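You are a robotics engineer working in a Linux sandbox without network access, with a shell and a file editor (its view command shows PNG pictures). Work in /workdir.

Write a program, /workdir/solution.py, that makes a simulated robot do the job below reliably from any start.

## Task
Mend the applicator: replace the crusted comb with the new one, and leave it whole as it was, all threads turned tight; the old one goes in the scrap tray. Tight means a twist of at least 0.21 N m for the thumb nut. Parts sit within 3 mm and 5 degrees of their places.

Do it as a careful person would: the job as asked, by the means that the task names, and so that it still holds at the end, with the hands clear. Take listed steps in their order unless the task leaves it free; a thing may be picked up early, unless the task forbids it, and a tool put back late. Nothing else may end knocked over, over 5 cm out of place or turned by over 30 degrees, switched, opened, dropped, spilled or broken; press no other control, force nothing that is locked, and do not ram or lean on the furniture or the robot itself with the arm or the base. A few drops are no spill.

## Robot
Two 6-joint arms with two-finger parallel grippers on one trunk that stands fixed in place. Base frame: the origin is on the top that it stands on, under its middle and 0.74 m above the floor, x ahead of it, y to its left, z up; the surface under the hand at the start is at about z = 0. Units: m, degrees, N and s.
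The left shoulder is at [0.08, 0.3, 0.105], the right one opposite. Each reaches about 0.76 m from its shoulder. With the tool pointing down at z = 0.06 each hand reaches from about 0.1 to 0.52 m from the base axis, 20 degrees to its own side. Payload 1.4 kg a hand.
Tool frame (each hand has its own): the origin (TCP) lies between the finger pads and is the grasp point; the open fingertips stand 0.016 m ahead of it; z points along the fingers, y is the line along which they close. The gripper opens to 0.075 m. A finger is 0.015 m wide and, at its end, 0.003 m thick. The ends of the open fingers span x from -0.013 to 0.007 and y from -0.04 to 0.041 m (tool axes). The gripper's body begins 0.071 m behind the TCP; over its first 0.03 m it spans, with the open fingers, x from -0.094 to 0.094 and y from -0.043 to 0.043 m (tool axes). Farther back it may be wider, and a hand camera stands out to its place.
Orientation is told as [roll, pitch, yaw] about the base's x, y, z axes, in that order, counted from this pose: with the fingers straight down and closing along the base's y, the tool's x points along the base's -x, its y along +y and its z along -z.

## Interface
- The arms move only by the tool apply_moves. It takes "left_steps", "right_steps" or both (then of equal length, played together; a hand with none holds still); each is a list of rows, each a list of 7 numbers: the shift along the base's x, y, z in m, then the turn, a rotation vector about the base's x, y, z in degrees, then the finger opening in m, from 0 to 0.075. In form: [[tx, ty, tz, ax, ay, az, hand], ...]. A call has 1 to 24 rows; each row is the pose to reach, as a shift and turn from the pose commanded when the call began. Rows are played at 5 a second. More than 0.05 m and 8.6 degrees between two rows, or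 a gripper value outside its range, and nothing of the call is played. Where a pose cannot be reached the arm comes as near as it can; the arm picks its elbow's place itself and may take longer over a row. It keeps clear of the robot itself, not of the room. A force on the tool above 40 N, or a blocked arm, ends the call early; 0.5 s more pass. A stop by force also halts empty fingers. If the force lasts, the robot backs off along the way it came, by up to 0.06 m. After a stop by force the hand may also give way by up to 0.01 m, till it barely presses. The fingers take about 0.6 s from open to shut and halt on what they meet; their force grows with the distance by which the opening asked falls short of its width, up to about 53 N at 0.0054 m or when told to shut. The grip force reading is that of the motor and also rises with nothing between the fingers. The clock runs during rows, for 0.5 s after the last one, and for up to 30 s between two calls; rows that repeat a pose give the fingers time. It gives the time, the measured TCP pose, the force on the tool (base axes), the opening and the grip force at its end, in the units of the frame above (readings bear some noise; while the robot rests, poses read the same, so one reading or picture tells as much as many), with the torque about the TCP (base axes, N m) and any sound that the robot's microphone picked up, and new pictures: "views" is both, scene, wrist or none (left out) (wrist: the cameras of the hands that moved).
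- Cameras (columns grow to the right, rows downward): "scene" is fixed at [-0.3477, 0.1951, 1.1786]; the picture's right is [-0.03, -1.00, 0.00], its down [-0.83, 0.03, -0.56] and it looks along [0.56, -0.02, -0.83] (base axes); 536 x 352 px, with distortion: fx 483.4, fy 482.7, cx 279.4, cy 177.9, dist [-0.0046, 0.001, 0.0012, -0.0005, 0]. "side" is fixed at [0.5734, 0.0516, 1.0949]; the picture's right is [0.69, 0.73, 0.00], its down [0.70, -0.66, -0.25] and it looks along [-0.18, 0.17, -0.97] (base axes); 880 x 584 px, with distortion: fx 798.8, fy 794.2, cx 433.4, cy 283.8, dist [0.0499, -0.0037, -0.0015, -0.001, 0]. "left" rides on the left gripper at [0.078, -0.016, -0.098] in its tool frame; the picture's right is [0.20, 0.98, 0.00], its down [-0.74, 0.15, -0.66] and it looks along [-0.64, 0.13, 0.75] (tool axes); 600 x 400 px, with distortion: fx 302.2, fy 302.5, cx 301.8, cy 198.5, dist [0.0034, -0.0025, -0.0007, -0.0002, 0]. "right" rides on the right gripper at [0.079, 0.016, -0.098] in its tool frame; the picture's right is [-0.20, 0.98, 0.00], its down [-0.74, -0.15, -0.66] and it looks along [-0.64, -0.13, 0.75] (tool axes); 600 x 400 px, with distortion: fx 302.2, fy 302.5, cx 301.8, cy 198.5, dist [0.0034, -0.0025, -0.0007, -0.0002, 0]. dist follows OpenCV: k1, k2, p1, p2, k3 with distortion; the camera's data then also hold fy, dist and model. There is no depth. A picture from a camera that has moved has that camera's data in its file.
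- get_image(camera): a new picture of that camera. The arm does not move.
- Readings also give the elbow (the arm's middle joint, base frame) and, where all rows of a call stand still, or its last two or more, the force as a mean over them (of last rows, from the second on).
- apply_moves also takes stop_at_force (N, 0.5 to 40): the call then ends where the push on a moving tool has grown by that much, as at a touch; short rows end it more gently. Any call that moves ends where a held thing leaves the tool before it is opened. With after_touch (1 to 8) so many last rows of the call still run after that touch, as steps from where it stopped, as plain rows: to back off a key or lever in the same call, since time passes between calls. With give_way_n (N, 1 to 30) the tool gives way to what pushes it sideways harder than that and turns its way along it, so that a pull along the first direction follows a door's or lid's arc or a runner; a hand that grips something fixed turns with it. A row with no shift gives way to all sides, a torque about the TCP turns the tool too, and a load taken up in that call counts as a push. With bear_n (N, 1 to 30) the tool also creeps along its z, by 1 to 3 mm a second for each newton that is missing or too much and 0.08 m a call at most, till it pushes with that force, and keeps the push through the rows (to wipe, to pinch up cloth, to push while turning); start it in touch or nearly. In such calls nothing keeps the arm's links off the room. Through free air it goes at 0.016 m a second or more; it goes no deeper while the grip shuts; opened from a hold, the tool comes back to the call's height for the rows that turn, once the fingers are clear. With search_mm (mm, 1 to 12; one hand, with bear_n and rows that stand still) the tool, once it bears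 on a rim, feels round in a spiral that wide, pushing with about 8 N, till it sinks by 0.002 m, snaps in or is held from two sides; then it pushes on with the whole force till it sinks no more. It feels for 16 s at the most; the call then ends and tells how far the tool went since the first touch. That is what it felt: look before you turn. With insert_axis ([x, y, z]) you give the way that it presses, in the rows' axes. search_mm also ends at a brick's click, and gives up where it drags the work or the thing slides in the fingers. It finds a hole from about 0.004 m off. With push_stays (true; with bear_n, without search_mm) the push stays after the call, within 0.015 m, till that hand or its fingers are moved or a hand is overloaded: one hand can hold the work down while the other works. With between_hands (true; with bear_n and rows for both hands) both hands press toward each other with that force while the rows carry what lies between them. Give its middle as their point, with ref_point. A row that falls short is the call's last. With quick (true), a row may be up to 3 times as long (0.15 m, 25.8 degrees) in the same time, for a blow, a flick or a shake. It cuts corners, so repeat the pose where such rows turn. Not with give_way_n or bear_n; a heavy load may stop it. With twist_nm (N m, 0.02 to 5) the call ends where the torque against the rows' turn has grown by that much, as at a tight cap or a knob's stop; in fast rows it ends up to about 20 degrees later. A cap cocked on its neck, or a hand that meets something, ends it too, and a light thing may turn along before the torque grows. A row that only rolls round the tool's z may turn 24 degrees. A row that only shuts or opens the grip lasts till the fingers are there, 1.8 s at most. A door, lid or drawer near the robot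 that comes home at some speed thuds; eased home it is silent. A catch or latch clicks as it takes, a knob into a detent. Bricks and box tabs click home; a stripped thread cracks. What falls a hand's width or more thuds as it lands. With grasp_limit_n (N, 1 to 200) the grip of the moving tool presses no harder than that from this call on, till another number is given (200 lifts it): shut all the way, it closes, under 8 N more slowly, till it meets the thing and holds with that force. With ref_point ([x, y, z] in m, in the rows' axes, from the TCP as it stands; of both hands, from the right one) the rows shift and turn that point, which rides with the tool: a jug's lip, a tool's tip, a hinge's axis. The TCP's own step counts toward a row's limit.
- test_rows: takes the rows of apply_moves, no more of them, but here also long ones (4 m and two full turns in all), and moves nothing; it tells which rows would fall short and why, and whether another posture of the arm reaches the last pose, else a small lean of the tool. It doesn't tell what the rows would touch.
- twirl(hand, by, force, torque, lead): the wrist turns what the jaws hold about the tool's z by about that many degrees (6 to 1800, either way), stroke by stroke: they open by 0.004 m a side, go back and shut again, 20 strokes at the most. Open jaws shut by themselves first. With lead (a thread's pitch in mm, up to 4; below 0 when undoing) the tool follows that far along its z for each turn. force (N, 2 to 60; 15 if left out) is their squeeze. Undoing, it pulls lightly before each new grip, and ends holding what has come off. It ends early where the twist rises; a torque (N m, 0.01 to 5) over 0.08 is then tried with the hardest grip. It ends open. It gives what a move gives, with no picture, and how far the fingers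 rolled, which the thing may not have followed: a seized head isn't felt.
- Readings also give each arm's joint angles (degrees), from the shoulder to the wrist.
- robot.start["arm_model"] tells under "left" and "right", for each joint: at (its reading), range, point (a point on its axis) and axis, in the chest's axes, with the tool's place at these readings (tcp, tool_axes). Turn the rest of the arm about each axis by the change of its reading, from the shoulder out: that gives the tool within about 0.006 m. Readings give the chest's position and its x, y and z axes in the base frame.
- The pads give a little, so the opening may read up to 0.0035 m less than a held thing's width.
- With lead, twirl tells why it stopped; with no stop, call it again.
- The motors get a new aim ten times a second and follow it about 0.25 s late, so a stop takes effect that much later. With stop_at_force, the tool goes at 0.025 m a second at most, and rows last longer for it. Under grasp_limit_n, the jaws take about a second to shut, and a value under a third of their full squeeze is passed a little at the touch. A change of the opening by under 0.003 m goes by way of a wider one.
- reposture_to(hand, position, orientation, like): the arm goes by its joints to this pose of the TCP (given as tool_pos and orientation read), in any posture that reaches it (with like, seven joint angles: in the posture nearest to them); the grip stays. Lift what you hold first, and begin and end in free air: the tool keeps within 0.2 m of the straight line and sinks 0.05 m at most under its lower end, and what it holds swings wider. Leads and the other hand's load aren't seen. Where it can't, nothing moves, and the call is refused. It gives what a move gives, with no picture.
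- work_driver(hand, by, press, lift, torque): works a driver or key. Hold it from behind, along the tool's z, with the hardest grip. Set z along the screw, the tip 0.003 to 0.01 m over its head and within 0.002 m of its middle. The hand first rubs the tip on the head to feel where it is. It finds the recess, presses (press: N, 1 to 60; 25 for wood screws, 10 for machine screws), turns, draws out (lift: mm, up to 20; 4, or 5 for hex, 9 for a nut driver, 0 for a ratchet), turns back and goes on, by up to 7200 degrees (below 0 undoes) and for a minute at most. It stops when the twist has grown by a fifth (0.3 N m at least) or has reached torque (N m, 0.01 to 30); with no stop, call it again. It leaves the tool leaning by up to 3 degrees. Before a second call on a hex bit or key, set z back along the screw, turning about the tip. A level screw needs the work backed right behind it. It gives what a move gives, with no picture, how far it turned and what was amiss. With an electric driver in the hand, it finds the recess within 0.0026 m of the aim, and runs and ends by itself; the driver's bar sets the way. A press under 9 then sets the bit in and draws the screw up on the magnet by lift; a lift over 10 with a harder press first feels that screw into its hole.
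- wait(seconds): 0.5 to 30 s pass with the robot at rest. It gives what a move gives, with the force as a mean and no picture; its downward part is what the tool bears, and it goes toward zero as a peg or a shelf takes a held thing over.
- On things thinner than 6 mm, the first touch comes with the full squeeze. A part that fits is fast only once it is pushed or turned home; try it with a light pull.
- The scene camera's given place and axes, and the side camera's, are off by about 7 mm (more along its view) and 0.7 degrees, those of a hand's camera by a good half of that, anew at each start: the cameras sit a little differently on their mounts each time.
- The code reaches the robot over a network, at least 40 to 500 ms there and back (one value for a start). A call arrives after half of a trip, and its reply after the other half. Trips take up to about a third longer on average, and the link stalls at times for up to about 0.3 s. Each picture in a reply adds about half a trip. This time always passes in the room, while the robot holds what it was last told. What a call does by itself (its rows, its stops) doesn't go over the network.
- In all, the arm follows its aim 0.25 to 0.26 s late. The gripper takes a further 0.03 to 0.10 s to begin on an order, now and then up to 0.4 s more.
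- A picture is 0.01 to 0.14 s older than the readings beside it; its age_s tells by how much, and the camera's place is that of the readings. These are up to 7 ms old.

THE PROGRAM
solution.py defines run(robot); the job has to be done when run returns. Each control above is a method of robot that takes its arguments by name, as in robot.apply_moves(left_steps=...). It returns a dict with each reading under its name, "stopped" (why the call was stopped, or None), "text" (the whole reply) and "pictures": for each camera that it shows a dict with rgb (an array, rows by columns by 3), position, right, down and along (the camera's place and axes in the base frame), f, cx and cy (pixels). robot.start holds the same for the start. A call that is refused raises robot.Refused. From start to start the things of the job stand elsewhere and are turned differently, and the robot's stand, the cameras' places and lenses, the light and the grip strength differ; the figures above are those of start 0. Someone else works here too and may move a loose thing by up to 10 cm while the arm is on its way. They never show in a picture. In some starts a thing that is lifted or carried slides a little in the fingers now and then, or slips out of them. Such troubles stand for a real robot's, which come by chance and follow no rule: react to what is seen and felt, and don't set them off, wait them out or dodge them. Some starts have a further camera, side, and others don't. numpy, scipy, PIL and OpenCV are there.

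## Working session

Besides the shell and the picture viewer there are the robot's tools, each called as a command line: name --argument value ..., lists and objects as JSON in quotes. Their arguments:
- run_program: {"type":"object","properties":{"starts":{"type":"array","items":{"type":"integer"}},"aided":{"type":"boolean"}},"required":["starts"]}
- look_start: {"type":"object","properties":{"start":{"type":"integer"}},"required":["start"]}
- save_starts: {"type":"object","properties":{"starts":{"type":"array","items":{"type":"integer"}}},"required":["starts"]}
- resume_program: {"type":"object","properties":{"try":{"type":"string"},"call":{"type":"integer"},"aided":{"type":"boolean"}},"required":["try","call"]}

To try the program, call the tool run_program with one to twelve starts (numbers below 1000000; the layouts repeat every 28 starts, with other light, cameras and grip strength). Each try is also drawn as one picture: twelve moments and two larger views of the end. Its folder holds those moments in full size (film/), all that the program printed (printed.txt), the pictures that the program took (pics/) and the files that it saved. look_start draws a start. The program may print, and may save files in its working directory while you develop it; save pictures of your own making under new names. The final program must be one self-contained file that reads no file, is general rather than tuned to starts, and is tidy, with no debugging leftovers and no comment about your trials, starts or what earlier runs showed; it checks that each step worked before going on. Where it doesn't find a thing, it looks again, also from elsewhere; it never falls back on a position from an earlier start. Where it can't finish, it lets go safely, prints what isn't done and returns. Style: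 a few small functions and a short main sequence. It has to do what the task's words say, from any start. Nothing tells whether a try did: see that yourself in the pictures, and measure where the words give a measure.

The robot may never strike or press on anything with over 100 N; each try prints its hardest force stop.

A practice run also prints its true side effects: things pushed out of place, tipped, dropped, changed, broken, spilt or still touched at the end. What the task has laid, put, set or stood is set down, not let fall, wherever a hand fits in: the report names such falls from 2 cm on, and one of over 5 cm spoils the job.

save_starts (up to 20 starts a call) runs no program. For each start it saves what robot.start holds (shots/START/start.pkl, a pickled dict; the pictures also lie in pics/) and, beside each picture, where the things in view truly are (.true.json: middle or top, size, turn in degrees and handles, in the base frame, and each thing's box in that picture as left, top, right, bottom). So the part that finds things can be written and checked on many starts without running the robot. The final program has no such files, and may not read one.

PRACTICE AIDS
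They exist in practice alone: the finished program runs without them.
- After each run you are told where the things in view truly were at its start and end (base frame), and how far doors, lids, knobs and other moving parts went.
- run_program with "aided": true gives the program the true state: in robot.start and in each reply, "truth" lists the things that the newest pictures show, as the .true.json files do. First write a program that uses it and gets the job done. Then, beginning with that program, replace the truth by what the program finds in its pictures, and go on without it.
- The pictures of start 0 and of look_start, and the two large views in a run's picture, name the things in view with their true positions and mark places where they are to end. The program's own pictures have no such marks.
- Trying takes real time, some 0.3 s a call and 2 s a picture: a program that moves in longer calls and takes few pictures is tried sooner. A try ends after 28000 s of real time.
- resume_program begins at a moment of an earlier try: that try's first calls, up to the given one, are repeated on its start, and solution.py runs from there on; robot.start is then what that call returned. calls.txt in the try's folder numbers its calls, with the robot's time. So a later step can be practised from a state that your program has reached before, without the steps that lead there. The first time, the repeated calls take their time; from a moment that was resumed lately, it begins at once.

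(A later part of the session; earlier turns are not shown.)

```bash
cd /workdir && ls && wc -l src/*.py && cat src/d_steps.py
```

```text
build.sh
dev
l2.sh
l3.sh
lg.sh
m.py
mont.py
pics
pure.sh
runs
shots
sl.sh
solution.py
src
src_v1
src_v2
src_v3
src_v4
src_v5
start0
tmp
tools_list.py
  436 src/a_core.py
  174 src/b_arm.py
  307 src/c_job.py
  375 src/d_steps.py
   20 src/e_main.py
 1312 total


# ---------------------------------------------------------------- the steps

BACK, HOVER = flat(z=-22), flat(z=28)  # the way from a grasp: back along the fingers, then up
OVER_RIB = 96  # the height from which the fingers clear the comb's rib
TIGHT, TIGHT_ENOUGH = .42, .3  # N m: the twist to aim for, and the least that surely is over the 0.21 asked
STAGES = {COMB: rolled([0, -20, -45, -70, -90, -105]), BAR: rolled([0, -45, 45, -55, 55]),
          NUT: pitched([0, -20, 20, -45, 45, -90, 90, -105, 105, 180])}
WIGGLE = flat(yaw=5 * np.sin(np.linspace(0, 2 * np.pi, 17)))
PROBES = [(0, 0)] * 3 + [(1.7 * np.cos(a), 1.7 * np.sin(a)) for a in np.radians([0, 120, 240, 60, 180, 300])]


class Job(Bench):
    """Taking parts, putting them down, and turning the nuts."""

    def __init__(self, robot):
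        super().__init__(robot)
        self.shunned, self.tight = [], []

    # ------------------------------------------------------------ choosing

    @staticmethod
    def gape(thing):
        return thing.grip.width + thing.grip.play * (1.5 if thing.doubt is LAID and thing.shape is not COMB else 1)

    def table_places(self, thing):
        """Poses on bare table near the applicator, and a cost for each. A tumbled part is righted in stages."""
        cells = np.moveaxis(np.mgrid[-800:1100:8., -800:1100:8., :1], 0, -1)[:, :, 0]
        bare = np.max([view.colour_at('table', cells) for view in self.views], 0)
        bearing, reach, yaw = RANDOM.uniform([-95, 150, 0], [95, 560, 360], (20000, 3)).T
        places = flat(*self.worker.pivots[0, :2], yaw=bearing) @ flat(reach, yaw=yaw)
        under = moved(places, np.vstack([marks for _, _, marks in thing.shape.marks])) - cells[0, 0]
        under = tuple(np.rint(under[..., :2] / 8).astype(int).T)
        room = self.distance(cells + [0, 0, 8], thing)[under].min(0)
        costs = abs(reach - 290) / 8 + (45 - room).clip(0) + 300 * (1 - bare[under].mean(0))
        costs += norm((places - thing.pose())[:, :3, 3], axis=1) / 10 + (abs(inv(self.body.pose()) @ places)[:, 1, 3] - 220).clip(0)
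        costs += sum((100 - norm(places[:, :3, 3] - spot, axis=1)).clip(0) for spot in self.shunned)
        best = np.argsort(costs + 1000 * (room < 10))[(np.arange(150) ** 1.35).astype(int)]
        best = best[room[best] >= 10]
        if thing in (self.bar, self.new):
            grasps, gape = GRIPS[thing.shape][0].tools, GRIPS[thing.shape][0].width + 14
            later = self.effort(self.worker, self.body.pose() @ thing.seat @ grasps, gape, thing, *self.assembly())
            costs[best] += (later + self.effort(self.worker, places[best, None] @ grasps, gape, thing)).min(1).clip(0, 300)
        tilts = STAGES[thing.shape][tilt_of(STAGES[thing.shape]) < tilt_of(thing.pose()) + 10]
        return thing.shape.grounded(places[best, None] @ tilts).reshape(-1, 4, 4), (costs[best, None] + 3 * tilt_of(tilts)).ravel()

    def tray_places(self, thing):
        x, y, yaw = grid((-8, 0, 8), (-8, 0, 8), (0, 180)).T
        return self.tray.pose() @ flat(x, y, TRAY_FLOOR, yaw) @ flat(y=-thing.shape.middle[1]), 3 * (abs(x) + abs(y))

    def choices(self, thing, places, costs, mounting):
        """The effort, arm, grasp and place for the easier ways of moving the part with its present grip."""
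        grasps, twins, gape, choices = thing.grip.tools, TWINS[NUT if thing.shape is NUT else COMB], self.gape(thing), []
        goals = thing.pose() @ twins[:, None] @ grasps
        fuss = thing.grip.costs + RANDOM.uniform(0, 8 * self.mishaps, goals.shape[:2])
        for arm in [self.worker] if mounting else self.arms:
            taking = fuss + self.effort(arm, goals, gape, *self.group(thing)) + 60 * self.blind(goals @ arm.camera.local(), thing)
            for j in np.argsort(taking.min(0))[:40 * (len(places) > 0)]:
                if taking[:, j].min() < min(map(itemgetter(0), choices), default=np.inf) + 50:
                    putting = costs + self.effort(arm, places @ grasps[j], gape, thing, *self.assembly() * mounting)
                    choices += zip(taking[:, j] + putting.min(), repeat(arm), twins @ grasps[j], places[putting.argmin()] @ inv(twins))
        return sorted((choice for choice in choices if choice[0] < np.inf), key=itemgetter(0))[:80]

    def plan(self, thing, places, costs=0, mounting=False):
        """Picks a grip for moving the part, and gives the easiest arm, grasp and place; None if there is none."""
        for grip in GRIPS[thing.shape][:1] if mounting else GRIPS[thing.shape][1:3 if thing.doubt is ASKEW else 2]:
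            thing.grip = grip
            for _, arm, grasp, place in self.choices(thing, places, costs, mounting):
                tools = np.array([thing.pose() @ grasp, HOVER @ thing.pose() @ grasp @ BACK, place @ grasp])
                if all(arm.may_take(q, self.gape(thing)) for q in arm.solve(tools)):
                    return arm, grasp, place

    def plan_mounting(self, thing):
        return self.plan(thing, self.body.pose() @ thing.seat @ TWINS[NUT if thing.shape is NUT else COMB], mounting=True)

    # ------------------------------------------------------------ carrying

    def reach_for(self, arm, thing, grasp):
        """Brings the open fingers around the part. They only go down once a look shows them lined up."""
        def goal():
            return flat(z=thing.grip.dip) @ thing.pose() @ grasp

        def lines_up(stage):
            arm.settle(goal() @ stage)
            self.look(arm, thing)
            return norm(gap(goal() @ stage, arm.pose())[:3] * [1, 1, .6]) < 5.5
        self.travel(arm, arm.solve(HOVER @ goal() @ BACK), self.gape(thing))
        self.look(arm, thing)
        for _ in range(4):
            if lines_up(BACK) and lines_up(pose()):
                break
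        arm.settle(goal())
        if thing.grip.dip:
            arm.slide(flat(z=-4) @ thing.pose() @ grasp, 4)

    def take(self, arm, thing):
        """Grips the part and lifts it: straight up, or at a slant if it lies loose with little room above."""
        arm.grip(0)
        if not self.holds(arm, thing):
            raise Failed(f'the fingers missed the {thing.name}')
        aside = (0, -20, 20) if thing.doubt in (SPOTTED, LAID) else [0]
        lifts = pose(grid(aside, aside, [np.clip(STUD_TOP + 20 - thing.pose()[2, 3], 15, 45)])) @ arm.pose()
        arm.held = thing.put(arm, inv(arm.pose()) @ thing.pose(), IN_HAND)
        room = self.clearance(arm, *arm.spheres(arm.solve(lifts), arm.width, thing)).min(-1)
        arm.slide(lifts[room.clip(None, 12).argmax()], 8)
        self.look(arm)

    def release(self, arm, parent, rest, doubt):
        thing, arm.held = arm.held.put(parent, rest, doubt), None
        arm.grip(self.gape(thing))
        arm.follow([arm.q, *arm.solve(np.array([pose(), HOVER]) @ arm.pose() @ BACK)], 12)

    def set_down(self, arm, place):
        """Lays the held part on the table or in the tray, if the place looks free from just above it."""
        thing = arm.held
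        self.shunned.append(place[:3, 3])
        above = flat(z=45) @ place @ inv(thing.local())
        self.travel(arm, arm.solve(above))
        arm.settle(above, within=4)
        view = self.look(arm)
        ground = moved(flat(*place[:2, 3], 0, yaw_of(place)), thing.shape.marks[1][2] * [1, 1, 0])
        ground = ground[~thing.hides(ground, view.pose[:3, 3], 4)]
        if view.share_of('red' if self.in_tray(place[:3, 3]) else 'table', ground) < .6:
            raise Failed(f'the place for the {thing.name} is not free')
        arm.slide(flat(z=-3) @ place @ inv(thing.local()), 7)
        if thing.points()[:, 2].min() > 16 + 3 * self.mishaps:
            raise Failed(f'the {thing.name} did not come down')
        self.shunned.pop()
        self.release(arm, None, flat(*(thing.pose() - place)[:2, 3]) @ place, LAID)
        if tilt_of(place) > 5:
            return self.find_again(thing)
        self.look(arm, thing)

    def lay_aside(self, arm):
        places, costs = self.table_places(arm.held)
        costs = costs + self.effort(arm, flat(z=8) @ places @ inv(arm.held.local()), self.gape(arm.held))
        if not np.isfinite(costs).any():
            raise Failed(f'there is no place for the {arm.held.name}')
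        self.set_down(arm, places[costs.argmin()])

    def carry(self, thing, choice=None):
        """Moves the part as planned, or else to a handy place on the table."""
        choice = choice or self.plan(thing, *self.table_places(thing))
        if not choice:
            raise Failed(f'no hand can get at the {thing.name}')
        arm, grasp, place = choice
        self.reach_for(arm, thing, grasp)
        self.take(arm, thing)
        self.set_down(arm, place)

    def lower_on_studs(self, arm, seat):
        """Lines the held part's holes up with the studs, wiggles it on and lowers it to this pose on the body."""
        thing = arm.held

        def tool(x, y, z):
            return self.body.pose() @ flat(x, y, z - seat[2, 3]) @ seat @ inv(thing.local())

        def height():
            self.look(arm, self.body)
            return (inv(self.body.pose()) @ thing.pose())[2, 3]
        self.travel(arm, arm.solve(tool(0, -18 - thing.shape.points[:, 1].max(), STUD_TOP + 14)))
        self.look(arm, self.body)
        arm.settle(tool(0, 0, STUD_TOP + 11))
        self.look(arm, self.body)
        for x, y in PROBES:
            arm.slide(tool(x, y, STUD_TOP + 8), 5)
            arm.slide(tool(x, y, STUD_TOP - 9), 2)
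            arm.play(arm.aim @ thing.local() @ WIGGLE @ inv(thing.local()))
            if height() < STUD_TOP - 2.5:
                arm.slide(tool(x, y, seat[2, 3] - 5), 4)
                if height() < seat[2, 3] + 2.3:
                    return
            arm.allow_for(gap(arm.pose(), tool(x, y, STUD_TOP)) * [1, 1, 0, 0, 0, 1])
        raise Failed(f'the {thing.name} does not go on the studs')

    # ------------------------------------------------------------ turning the nuts

    def reach_for_nut(self, arm, nut, way):
        """Brings the fingers around the nut; gives the hand's yaws for its longest stroke (way 1: anticlockwise)."""
        for rows in (10, 8, 6, 4):
            yaws = np.arange(0, 360, 5)[:, None] + way * 23 * np.arange(rows + 1)
            effort = self.effort(arm, self.body.pose() @ flat(nut.seat[0, 3], 0, 100, yaws) @ DOWN, 40, *self.assembly()).sum(1)
            if effort.min() < np.inf:
                self.reach_for(arm, nut, flat(0, 0, self.nut_grasp(nut) - nut.rest[2, 3], yaws[effort.argmin(), 0]) @ DOWN)
                return yaws[effort.argmin()]
        raise Failed(f'there is no room to turn the {nut.name}')

    @staticmethod
    def nut_grasp(nut):
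        return max((nut.rest @ NUT_HEAD)[2, 3] + Grip.PINCH, OVER_RIB)

    def rolls(self, arm, nut, yaws, lead=PITCH):
        """Aims that follow the nut along its thread while the hand rolls through these yaws, and hardly shifts."""
        heights = self.nut_grasp(nut) + lead * (yaws - yaws[0]) / 360
        aims = arm.reading(arm.solve(self.body.pose() @ flat(nut.seat[0, 3], 0, heights, yaws) @ DOWN))
        middle, shifts = len(yaws) // 2, aims[:, :3, 3] - aims[:, :3, 3].mean(0)
        aims[:, :3, :3] = (aims[middle] @ flat(yaw=yaws[middle] - yaws))[:, :3, :3]
        aims[:, :3, 3] -= shifts * (1 - 1.8 / max(1.8, *norm(np.diff(shifts, axis=0), axis=1)))
        return aims

    def wind_back(self, arm, nut, aims):
        """Lets go of the nut and rolls back along these aims to the first."""
        now = norm(gap(aims, arm.aim)[:, 3:], axis=1).argmin()
        arm.play([arm.aim, nudged(arm.aim, gap(aims[now], arm.aim) / 2), *aims[now::-1]], self.gape(nut))
        arm.allow_for(gap(arm.read, aims[0]) * [0, 0, 1, 0, 0, 0])

    @staticmethod
    def resists(arm, aims, friction):
        """Rolls through these aims. A nut that does not follow takes a twist, or pushes the hand aside."""
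        with suppress(Failed):
            arm.play(aims)
            return arm.torque > friction + .08 or norm(gap(arm.read, arm.aim)[:2]) > 4.5
        return True

    def stroke(self, arm, nut, yaws, squeeze, lead=PITCH, wary=False):
        """Turns the nut through these yaws. A wary stroke goes bit by bit, and tells if the nut began to resist."""
        aims = self.rolls(arm, nut, yaws, lead)
        self.wind_back(arm, nut, aims)
        friction = max(-arm.torque, .08)
        arm.play(aims[[0, 0, 0]], [arm.opening] * 2 + [nut.grip.width - squeeze])
        if not wary:
            arm.play(aims[1:])
        elif any(self.resists(arm, part, friction) for part in np.array_split(aims[1:], len(aims) // 2)):
            return True
        if not self.holds(arm, nut):
            raise Failed(f'the fingers missed the {nut.name}')
        height = np.clip(nut.rest[2, 3] + PITCH * (yaws[-1] - yaws[0]) / 360, NUT_SEAT, THREAD_END)
        nut.put(self.body, flat(nut.seat[0, 3], 0, height), THREADED)

    def unscrew(self, arm, nut):
        """Turns the nut until a light pull takes it along, and lifts it off."""
        yaws = self.reach_for_nut(arm, nut, 1)
        for count in range(int(12 * 360 / np.ptp(yaws))):
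            self.stroke(arm, nut, yaws, 12 if count < 2 else 5)
            if nut.rest[2, 3] == THREAD_END:
                aim, height = arm.aim, arm.read[2, 3]
                arm.rise(14, 5)
                if arm.read[2, 3] > height + 4:
                    nut.put(self.body, flat(z=arm.read[2, 3] - height) @ nut.rest, THREADED)
                    return self.take(arm, nut)
                arm.play([aim])
        raise Failed(f'the {nut.name} does not come off')

    def twist(self, arm, nut, yaws):
        """Turns the nut by small steps with the hardest grip. Gives the twist that it took, beyond the wrist's friction."""
        self.wind_back(arm, nut, self.rolls(arm, nut, yaws))
        aims, twists = self.rolls(arm, nut, yaws[0] - 4 * np.arange(1, 18)), []
        arm.play(aims[[0, 1, 2, 2, 2]])
        friction = max(arm.torque, 0)
        arm.grip(0)
        for aim in aims[3:]:
            arm.play([aim] * 3)
            twists.append(arm.torque - friction)
            if twists[-1] > TIGHT or len(twists) > 3 and max(twists) < .12:
                break
        return max(twists) * self.holds(arm, nut)

    def screw_down(self, arm, nut):
        """Runs the nut down till it resists, turns it tight, and checks that it lies on the bar."""
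        yaws = self.reach_for_nut(arm, nut, -1)
        for _ in range(int(10 * 360 / np.ptp(yaws))):
            lead = 3 * PITCH if nut.rest[2, 3] > THREAD_END - 2 else PITCH
            if self.stroke(arm, nut, yaws, 4.5, lead, wary=True) and self.twist(arm, nut, yaws) > TIGHT_ENOUGH:
                arm.grip(self.gape(nut))
                arm.rise(30)
                self.look(arm, nut.put(self.body, flat(nut.seat[0, 3], 0, NUT_SEAT), THREADED))
                if nut.local()[2, 3] < NUT_SEAT + 3:
                    return self.tight.append(nut)
                break
        raise Failed(f'the {nut.name} does not run down its thread')

    # ------------------------------------------------------------ mishaps

    def in_tray(self, points):
        return (abs(moved(inv(self.tray.pose()), np.atleast_2d(points))[:, :2]) < TRAY.points[:, :2].max(0)).all()

    def find_again(self, thing):
        """Finds a part that fell or was moved, and notes whether it lies on its studs, flat, or askew."""
        def apart(a, b):
            return norm(moved(a, thing.shape.points) - moved(b, thing.shape.points), axis=-1).max(-1)
        former = flat(*thing.pose()[:2, 3], 0, yaw_of(thing.pose()))
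        self.lost_at = former[:3, 3]
        self.find(thing.put(None, former, TUMBLED), fallen=True)
        twins = thing.pose() @ TWINS[thing.shape]
        place = twins[norm(gap(twins, former)[:, 3:], axis=1).argmin()]
        level = flat(*place[:2, 3], TRAY_FLOOR * self.in_tray(place[:3, 3]), yaw_of(place))
        seat = self.body.pose() @ thing.seat
        if thing.shape is NUT and norm(thing.middle() - seat[:3, 3] - [0, 0, 7]) < 13:
            height = np.clip(thing.middle()[2] - NUT.middle[2], NUT_SEAT, THREAD_END)
            with suppress(Failed):
                return self.look(self.busy, thing.put(self.body, flat(thing.seat[0, 3], 0, height), THREADED))
        if apart(twins, seat).min() < 5:
            thing.put(self.body, thing.seat, SEATED)
        elif apart(place, level) < 7:
            thing.put(None, level, LAID)
        else:
            grounded = thing.shape.grounded(place)
            thing.put(None, grounded if (place - grounded)[2, 3] < 3.5 else place, ASKEW)

    def free_hand(self):
        """Lays aside what the hand still holds, or else opens it, and takes it up out of the way."""
        arm = self.busy
        if arm.held and not self.holds(arm, arm.held):
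            arm.held.put(None, arm.held.pose(), TUMBLED)
            arm.held = None
        if not arm.held:
            arm.grip(min(arm.width + 9, WIDE))
        arm.rise(np.clip(135 - arm.pose()[2, 3], 1, 50), 8)
        if arm.held:
            self.look(arm)
            self.lay_aside(arm)

    def start_afresh(self, thing, known):
        """Goes back to what was known before a mishap, and finds what may have moved."""
        former = thing.pose()
        self.belief.restore(known)
        for arm in self.arms:
            self.belief.loosen(arm.slop, Arm.SLOP)
        thing.put(None, former, TUMBLED)
        if thing is self.old:
            self.find(self.tray)
        self.find_again(thing)

    def see_to(self, step, thing):
        """Repeats a step till it tells that it is done. After a mishap it first finds the part again."""
        mishap, self.mishaps, known = None, 0, self.belief.state()
        for _ in range(14):
            try:
                if mishap:
                    self.free_hand()
                    self.start_afresh(thing, known)
                    mishap = None
                if step(thing):
                    return
            except Failed as failure:
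                mishap, self.mishaps = failure, self.mishaps + 1
        raise mishap or Failed(f'the {thing.name} cannot be brought to its place')

    # ------------------------------------------------------------ steps: each gets one move further, or tells that it is done

    def lay_ready(self, thing):
        return self.plan_mounting(thing) or self.carry(thing)

    def take_off(self, thing):
        if thing.parent is self.body and thing.shape is NUT:
            self.unscrew(self.worker, thing)
            return self.lay_aside(self.worker)
        if thing.doubt is LAID and not self.in_tray(thing.middle()):
            return True
        self.carry(thing)

    def scrap(self, thing):
        choice = self.plan(thing, *self.tray_places(thing))
        if choice or not self.in_tray(thing.points()):
            self.carry(thing, choice)
        if self.in_tray(thing.middle()):
            self.inspect(self.tray, thing)
        return self.in_tray(thing.points())

    def put_on(self, thing):
        if thing.parent is self.body:
            if thing.shape is NUT and thing not in self.tight:
                return self.screw_down(self.worker, thing)
            self.inspect(self.body, thing)
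            return True
        choice = self.plan_mounting(thing)
        if not choice:
            return self.carry(thing)
        arm, grasp, seat = choice
        seat = inv(self.body.pose()) @ seat
        self.reach_for(arm, thing, grasp)
        self.take(arm, thing)
        self.lower_on_studs(arm, seat)
        self.release(arm, self.body, thing.seat, THREADED if thing.shape is NUT else SEATED)
```

```bash
cd /workdir && cat src/c_job.py src/e_main.py pure.sh build.sh
```

```text
# ---------------------------------------------------------------- the bench

# How unsure a pose is, along and about the thing's own axes.
SPOTTED, LAID, SEATED = [9, 9, .2, .2, .2, 6], [4, 4, .2, .2, .2, 3], [.8, .8, .1, .1, .05, .5]
THREADED, IN_HAND = [.3, .3, 2, .3, .3, 0], np.array([3, 1, 3, 1.5, 3, 1])
TUMBLED, ASKEW = [6, 6, 6, 10, 8, 6], [2, 2, 2, 3, 3, 2]

# The turns that leave a part the same, and those that only its edges tell apart.
TWINS = {COMB: HALF_TURNS[:1], BAR: pose(BAR.middle) @ HALF_TURNS @ pose(-BAR.middle), NUT: flat(yaw=range(0, 360, 15))}
TUMBLES = {COMB: np.concatenate(rolled([0, -30, 30])[:, None] @ HALF_TURNS), BAR: rolled([0, 45, 90, -45]), NUT: ATTITUDES}


class Grip:
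    """The tool poses that pinch a part at some spots, along their y, and a cost for each.

    The open fingers leave some play. With a dip they line up that much higher, then sink till they touch.
    """
    PINCH = 8  # how far ahead of the tool's origin the fingers pinch

    def __init__(self, spots, width, play, shifts=(0,), leans=(0,), shorts=(0,), dip=0):
        shift, lean, short, yaw = grid(shifts, leans, shorts, (0, 180)).T
        tools = flat(yaw=yaw) @ flat(-shift) @ pitched(lean) @ flat(z=self.PINCH + short) @ DOWN
        self.tools, self.costs = np.concatenate([spot @ tools for spot in spots]), np.tile(abs(shift - 5) / 2 + 7 * short, len(spots))
        self.width, self.play, self.dip = width, play, dip


# For mounting (upright, with a hole in view); for carrying; and for a tumbled part: by a tooth, an edge or the faces.
RIB, BAR_TOP, NUT_HEAD = flat(0, 29, 16), flat(z=12), flat(z=12.5)
GRIPS = {COMB: (Grip([RIB], 10, 14, [20]), Grip([RIB], 10, 14, range(-60, 61, 20), range(-32, 33, 8)),
                Grip(flat([0, -TOOTH, TOOTH], -43.5, -1) @ rolled(90) @ flat(yaw=90), 10, 7, [0], range(-80, 81, 10), [5], dip=7)),
         BAR: (Grip([BAR_TOP], 26, 9, [20]), Grip([BAR_TOP], 26, 9, range(-60, 61, 20), range(-32, 33, 8)),
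               Grip(flat(0, [8, -8], 6) @ rolled([-90, 90]), 12, 9, range(-60, 61, 20), range(-32, 33, 16))),
         NUT: (Grip([NUT_HEAD], 29.5, 9), Grip([NUT_HEAD], 29.5, 9, [0], range(-180, 180, 10), (0, 4, 7)),
               Grip([pose(NUT.middle) @ rolled(90)], 18, 9, [0], (-90, 90), (0, 4, 7)))}


class Bench:
    """The things and the arms: finding, looking, and getting about without touching anything."""

    def __init__(self, robot):
        self.robot, self.belief = robot, Belief()
        thing = partial(Thing, self.belief)
        self.arms = [Arm(robot, side, self.belief) for side in ('left', 'right')]
        self.worker = self.busy = self.arms[0]
        self.body, self.fitting = thing('applicator', BODY), thing('fitting', FITTING, 'brass')
        self.old = thing('crusted comb', COMB, 'grey', flat(z=COMB_SEAT))
        self.new = thing('new comb', COMB, 'orange', flat(z=COMB_SEAT))
        self.bar = thing('clamp bar', BAR, 'dark', flat(z=BAR_SEAT))
        self.nuts = [thing(name, NUT, 'brass', flat(x, 0, THREAD_END)) for name, x in zip(('first nut', 'second nut'), STUDS)]
        for nut in self.nuts:
            nut.grip = GRIPS[NUT][0]
        self.tray, self.leaflet = thing('scrap tray', TRAY, 'red'), thing('leaflet', LEAFLET, 'white')
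        feet = [[(x - a, y - b, 0), (x + a, y + b, top)] for x, y, _ in (arm.pivots[0] for arm in self.arms)
                for a, b, top in ((38, 102, 8), (42, 42, 150))]
        self.stand = thing('robot', Shape(feet, [(0, 0, 0, 45, 48), (-10, 0, 45, 900, 36)])).put(None, pose(), 0)
        self.things = [self.body, self.fitting, self.old, self.new, self.bar, *self.nuts, self.tray, self.leaflet, self.stand]
        self.earlier_camera, self.lost_at, self.mishaps = thing('camera'), np.zeros(3), 0
        self.frames = {arm: arm.view(robot.start['pictures'][arm.side]) for arm in self.arms}
        self.fixed = [name for name in robot.start['pictures'] if name not in ('left', 'right')]
        self.views = [View(robot.start['pictures'][name]) for name in self.fixed]

    def standing(self, *but):
        return [t for t in self.things if t.rest is not None and t.parent not in self.arms and t not in but]

    def assembly(self):
        return [t for t in self.standing() if self.body in (t, t.parent)]

    def group(self, thing):
        return self.assembly() if thing in self.assembly() else [thing]

    def distance(self, points, *but):
        return np.min([t.shape.distance(moved(inv(t.pose()), points)) for t in self.standing(*but)], 0)

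    # ------------------------------------------------------------ getting about

    def clearance(self, arm, centres, radii, *but):
        """The room around each of the arm's spheres. The other arm makes way if it is out."""
        other = self.arms[self.arms[0] is arm]
        others, their_radii = other.spheres(other.parked if other is self.busy else other.q, WIDE)
        between = (cdist(centres.reshape(-1, 3), others) - their_radii).min(-1).reshape(centres.shape[:-1])
        shoulder = norm(centres[..., :2] - arm.pivots[0, :2], axis=-1) - np.select([radii < 2, radii < LIMB], [90, 50], -np.inf)
        return np.min([self.distance(centres, *but), between - 28, shoulder, centres[..., 2]], 0) - radii

    def effort(self, arm, goals, opening, *but):
        """How awkward these tool poses are; infinite where the arm cannot take them. Mishaps narrow the margin."""
        lean, efforts = 180 - tilt_of(goals), np.full(goals.shape[:-2], np.inf)
        steep = lean < np.where(goals[..., 2, 3] < 60, 47, 66)
        if steep.any():
            q = arm.solve(goals[steep])
            centres, radii = arm.spheres(q, opening)
            room = (self.clearance(arm, centres, radii + 12 * (radii == LIMB), *but) * np.where(radii < 8, 8, 1)).min(-1)
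            cramp = (1 - np.minimum(q - arm.low, arm.high - q) / [9, 9, 15, 3, 9, 15]).clip(0).sum(-1)
            miss = norm(gap(goals[steep], arm.pose(q=q)) / [.5, .5, .5, 3.5, 3.5, 1], axis=-1)
            effort = (30 - room).clip(0) ** 2 / 11 + 8 * cramp + 90 * miss + lean[steep] + abs(q - arm.q).max(-1) / 15
            efforts[steep] = np.where((room > max(3 - 3 * self.mishaps, -6)) & (miss < 1), effort, np.inf)
        return efforts + 60 * (arm is not self.worker)

    def travel(self, arm, goal, opening=WIDE):
        """Goes to these joint angles by a way that keeps clear of everything. A loaded hand stays shut."""
        if arm is not self.busy:
            self.travel(self.busy, self.busy.parked)
        self.busy, opening = arm, 0 if arm.held else opening
        shares, best = np.linspace(0, 1, 25)[:, None], np.zeros((1, 3, 6))
        straight, bends = arm.q + shares * (goal - arm.q), np.sin(np.pi * shares ** [.5, 1, 2])
        for spread, enough in zip((0, 14, 8, 5, 3, 40, 25, 14, 8, 5), [25] * 4 + [14] * 6):
            tries = np.r_[best, best + RANDOM.normal(0, spread, (30 * (spread > 0), 3, 6)) * [.4, 1, 1, .5, .1, .4]]
            paths = (straight + bends @ tries).clip(np.minimum(arm.low, arm.q), np.maximum(arm.high, arm.q))
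            centres, radii = arm.spheres(paths, max(arm.width, opening), arm.held)
            room = self.clearance(arm, centres, radii).min(-1)
            length = norm(np.diff(centres, axis=1), axis=-1).max(-1)
            pick = (length * (1 + ((30 - room[:, 1:]).clip(0) / 8) ** 3)).sum(1).argmin()
            best, room = tries[[pick]], room[pick]
            if room.min() > min(enough, room[0] - 1, room[-1] - 1) and (spread < 5 or not arm.held):
                break
        if room.min() < min(3, room[0] - 3, room[-1] - 3):
            raise Failed('there is no clear way for the arm')
        arm.follow(paths[pick], 20 if arm.held else 30, opening)

    # ------------------------------------------------------------ measuring

    def fit(self, view, camera, things):
        blockers = [t for t in self.things if t.rest is not None and t not in (self.leaflet, self.stand)]
        return EdgeFit(view, camera, things, blockers)

    @staticmethod
    def holds(arm, thing):
        return -4 < arm.width - thing.grip.width < 2.5

    def look(self, arm, thing=None):
        """Measures what the hand holds, and the thing. Fails if either is not where it was."""
        view, held = arm.view(), arm.held
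        if held and not self.holds(arm, held):
            raise Failed(f'the {held.name} is not in the hand')
        for doubt in (IN_HAND, 3 * IN_HAND) if held else ():
            if self.fit(view, arm.camera, [held.put(arm, held.local(), doubt)]).apply():
                break
        if thing:
            if thing.doubt is ASKEW:
                self.fit(view, arm.camera, self.assembly()).apply()
            for part in self.group(thing):
                if part.parent:
                    part.put(part.parent, part.rest, part.doubt)
                elif part is not self.body:
                    self.belief.loosen(part.slot, part.doubt)
            seen = self.fit(view, arm.camera, self.group(thing)).apply()
            view.pose = arm.camera.pose()
            if thing is not self.body and not (seen and self.shows(view, arm, thing)):
                raise Failed(f'the {thing.name} is not where it was')
        return view

    def shows(self, view, arm, thing):
        """Whether the thing's own edges are where they should be, and its colour as well if it lies loose."""
        colour = 1 if thing.parent else view.share_of(thing.colour, moved(thing.pose(), thing.shape.marks[0][2]))
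        return self.fit(view, arm.camera, [thing]).share() > max(.3, .9 - colour)

    def viewpoint(self, thing, away_from=None):
        """The arm and the joint angles that show most of the thing. A further view may come closer."""
        place, choices = thing.pose(), []
        back, height, yaw = grid((0, .15, .3), (75, 105, 135, 175) if away_from else (135, 175), range(0, 360, 20)).T
        for arm in self.arms:
            x, y = (place[:2, 3] + back[:, None] * (arm.pivots[0, :2] - place[:2, 3])).T
            q = arm.solve(flat(x, y, place[2, 3] + height, yaw + RANDOM.uniform(0, 20)) @ DOWN)
            cameras, frame = arm.pose(q=q) @ arm.camera.local(), self.frames[arm]
            points = moved(inv(cameras) @ place, thing.shape.marks[-1][2])
            merit = (frame.open[frame.index(frame.pixels(points))].mean(1) - points[..., 2].mean(1) / 600
                     - (25 - self.clearance(arm, *arm.spheres(q, WIDE)).min(-1)).clip(0) / 15 - .6 * (arm is not self.busy))
            merit -= .5 * self.blind(cameras, thing) + (55 - q[:, 2]).clip(0) / 20
            if away_from:
                merit += norm((cameras - away_from.pose)[:, :3, 3], axis=1).clip(0, 130) / 300
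            choices += zip(-merit, repeat(arm), q)
        for _, arm, q in sorted(choices, key=itemgetter(0))[:40]:
            if arm.may_take(q):
                return arm, q
        raise Failed(f'no hand can get a view of the {thing.name}')

    def inspect(self, *things):
        arm, q = self.viewpoint(things[0])
        self.travel(arm, q)
        for thing in things:
            self.look(arm, thing)

    # ------------------------------------------------------------ finding

    def hidden(self, points, eye, *but):
        return np.any([t.hides(points, eye) for t in self.standing(*but)], 0)

    def blind(self, cameras, thing):
        return self.hidden(cameras[..., :3, 3], thing.middle() + [0, 0, 5], *self.group(thing))

    def sift(self, view, thing):
        """Plays down the thing's colour wherever the picture shows the robot, the leaflet, or something else like it."""
        eye, far = view.pose[:3, 3], view.far_points(4)
        weights, margin = np.ones(far.shape[:2]), norm(eye - self.body.middle()) / 60
        for other in self.standing(thing):
            if other is self.body and thing in (self.bar, self.old):
                weights[other.hides(far, eye, margin)] = .55
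            elif other.colour == thing.colour or other in (self.leaflet, self.stand):
                weights[other.hides(far, eye, margin)] = 0
            else:
                weights[other.hides(far, eye)] = 1
        limbs = [(*centre[:2], centre[2] - r, centre[2] + r, r) for arm in self.arms
                 for centre, r in zip(*arm.spheres(arm.q, WIDE)) if norm(centre - eye) > 200]
        weights[Shape(rods=limbs).hides(far, eye, margin)] = 0
        view.colours[thing.colour] *= cv2.resize(weights, view.open.shape[::-1])

    def spot(self, thing, views, fallen=False):
        """The likeness and the pose of the thing's likeliest place, by its colours in all these pictures."""
        def possible(points):
            borne = np.minimum(points[..., 2], self.distance(points, thing, self.leaflet)) < 40
            near = np.any([norm(points - arm.pivots[0], axis=-1) < REACH for arm in self.arms], 0)
            return (self.distance(points, *self.group(thing), self.tray) > 2) & (borne & near | (not fallen))

        def scores(poses):
            likeness = np.mean([view.likeness(thing, poses) for view in views], 0)
            marks = moved(poses, points)
            strayed = fallen * (norm(marks.mean(-2) - self.lost_at, axis=-1) - 150).clip(0, 450)
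            likeness -= strayed / 1500 + (1 - abs(poses[..., 2, 2])) / 12
            return likeness * possible(marks.mean(-2)) * (marks[..., 2].min(-1) > -5)
        if fallen:
            self.sift(views[-1], thing)
        eye, (colour, _, points) = views[0].pose[:3, 3], thing.shape.marks[0]
        cells = np.mgrid[-50:900:4., -650:750:4., :70 * fallen + 1:33].reshape(3, -1).T + [0, 0, points[:, 2].mean()]
        cells = cells[views[0].colour_at(thing.colour if colour == 'own' else colour, cells) > .5]
        cells = cells[possible(cells) & ~self.hidden(cells, eye, *self.group(thing), self.tray)]
        if not len(cells):
            return 0, None
        tries = flat(yaw=RANDOM.uniform(0, 360, (6000, 1))) @ rolled([0, 45, 90] if fallen else [0])
        tries[..., :3, 3] = RANDOM.choice(cells, (6000, 1)) - moved(tries, RANDOM.choice(points, (6000, 1, 1)))[:, :, 0]
        tries[..., 2, 3] *= fallen
        tries = np.concatenate([some[np.argsort(-scores(some))[:40]] for some in tries.swapaxes(0, 1)])
        for spread in (14, 14, 10, 10, 7, 7, 4, 4, 2)[::2 - fallen]:
            steps = RANDOM.normal(0, spread, (len(tries), 40, 6)) * [1, 1, fallen, fallen, .4 * fallen, .6]
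            steps[:, :2] = [[0] * 6, [0] * 5 + [180]]
            near = tries[:, None] @ pose(steps[..., :3], steps[..., 3:])
            likeness = scores(near)
            tries = near[range(len(near)), likeness.argmax(1)]
        return likeness.max(), tries[likeness.max(1).argmax()]

    def sightings(self, thing, views, least, fallen=False):
        found = sorted((self.spot(thing, [view], fallen) for view in views), key=itemgetter(0), reverse=True)
        return [place for likeness, place in found if likeness > least]

    def surveys(self):
        """Fresh pictures, each time with the arm somewhere else."""
        for stand in ((40, 230, -40), (-25, 220, -25), (-55, 250, -55), (15, 220, 15), (0, 300, -90)):
            with suppress(Failed):
                self.travel(self.worker, self.worker.raised(*stand))
            yield [self.worker.view(), *(View(self.robot.get_image(camera=name)['pictures'][name]) for name in self.fixed)]

    def make_out(self, thing, views, fallen):
        """Fits the thing's edges to the views, for each way round that it may lie. False if none fits."""
        cameras = [self.earlier_camera.put(None, views[0].pose, [2, 2, 2, .7, .7, .7]), self.busy.camera][-len(views):]
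        before, outcomes, middle = self.belief.state(), [], thing.shape.marks[0][2].mean(0)
        for guess in thing.rest @ pose(middle) @ (TUMBLES[thing.shape] if fallen else HALF_TURNS[:2]) @ pose(-middle):
            self.belief.restore(before)
            things = self.group(thing.put(None, guess, TUMBLED if fallen else SPOTTED))
            merits = [self.fit(view, camera, things).apply() for view, camera in zip(views, cameras)]
            sunk = max(4, -thing.points()[:, 2].min())
            outcomes.append((sum(merits) * all(merits) * np.exp(-sunk / 10), guess, self.belief.state()))
        merit, thing.rest, after = max(outcomes, key=itemgetter(0))
        self.belief.restore(after if merit else before)
        return merit > 0

    def recognise(self, thing, least, fallen):
        """Looks for the thing from above its supposed place; if it may have fallen, from two more sides."""
        views = []
        for _ in range(3 if fallen else 1):
            arm, q = self.viewpoint(thing, *views[-1:])
            self.travel(arm, q)
            views = [*views[-1:], self.look(arm, self.body if fallen else None)]
            likeness, place = self.spot(thing, views, fallen)
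            if likeness < least - .15:
                return False
            thing.put(None, place, SPOTTED)
        return likeness > least and self.make_out(thing, views, fallen)

    def find(self, thing, fallen=False):
        """Looks where the thing was, then also wherever it is spotted from afar; each round asks for less likeness."""
        former = [] if thing.rest is None else [thing.pose()]
        rounds = chain([[]], (self.sightings(thing, views, .3, fallen) for views in self.surveys()))
        for least, places in zip(np.linspace(.66 if fallen else .3, .3, 6), rounds):
            for place in places + former:
                with suppress(Failed):
                    if self.recognise(thing.put(None, place, SPOTTED), least, fallen):
                        return
        raise Failed(f'the {thing.name} was not found')

    def survey(self):
        """Spots the leaflet, which is only in the way, and finds the tray, the applicator and the new comb."""
        for views in self.surveys():
            self.views += views
            for thing in (self.leaflet, self.body, self.tray, self.new):
                for place in self.sightings(thing, self.views, .5)[:1]:
                    thing.put(None, place, SPOTTED)
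            if self.body.rest is not None and self.leaflet.rest is not None:
                break
        if self.body.rest is None:
            raise Failed('the applicator was not found')
        self.fitting.put(self.body, pose((0, 0, 30), (-90, 0, 0)), [.2, .5, .5, 0, 0, 0])
        for part in (self.old, self.bar):
            part.put(self.body, part.seat, SEATED)
        for nut, x in zip(self.nuts, STUDS):
            nut.put(self.body, flat(x, 0, NUT_SEAT), .2)
        for thing in (self.tray, self.body, self.new):
            self.find(thing)

    def withdraw(self):
        with suppress(Failed):
            self.free_hand()
        with suppress(Failed):
            self.travel(self.busy, self.busy.parked)


def run(robot):
    job = Job(robot)
    steps = [(job.lay_ready, job.new), *((job.take_off, part) for part in (*job.nuts, job.bar)), (job.scrap, job.old),
             *((job.put_on, part) for part in (job.new, job.bar, *job.nuts[::-1]))]
    try:
        job.survey()
        while steps:
            job.see_to(*steps[0])
            del steps[0]
    except Failed as failure:
        print(f'Stopped: {failure}. Not done:', ', '.join(f'{part.name}: {step.__name__}' for step, part in steps))
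    job.withdraw()
#!/bin/bash
cd /workdir; cat src/a_core.py src/b_arm.py src/c_job.py src/d_steps.py src/e_main.py > solution.py; python -c "import solution"
#!/bin/bash
# usage: build.sh dev/xN.py [checkpoint]
cd /workdir; (cat src/a_core.py src/b_arm.py src/c_job.py src/d_steps.py dev/tail.py; echo "RESUME = '$2'"; cat dev/head.py $1) > solution.py
```

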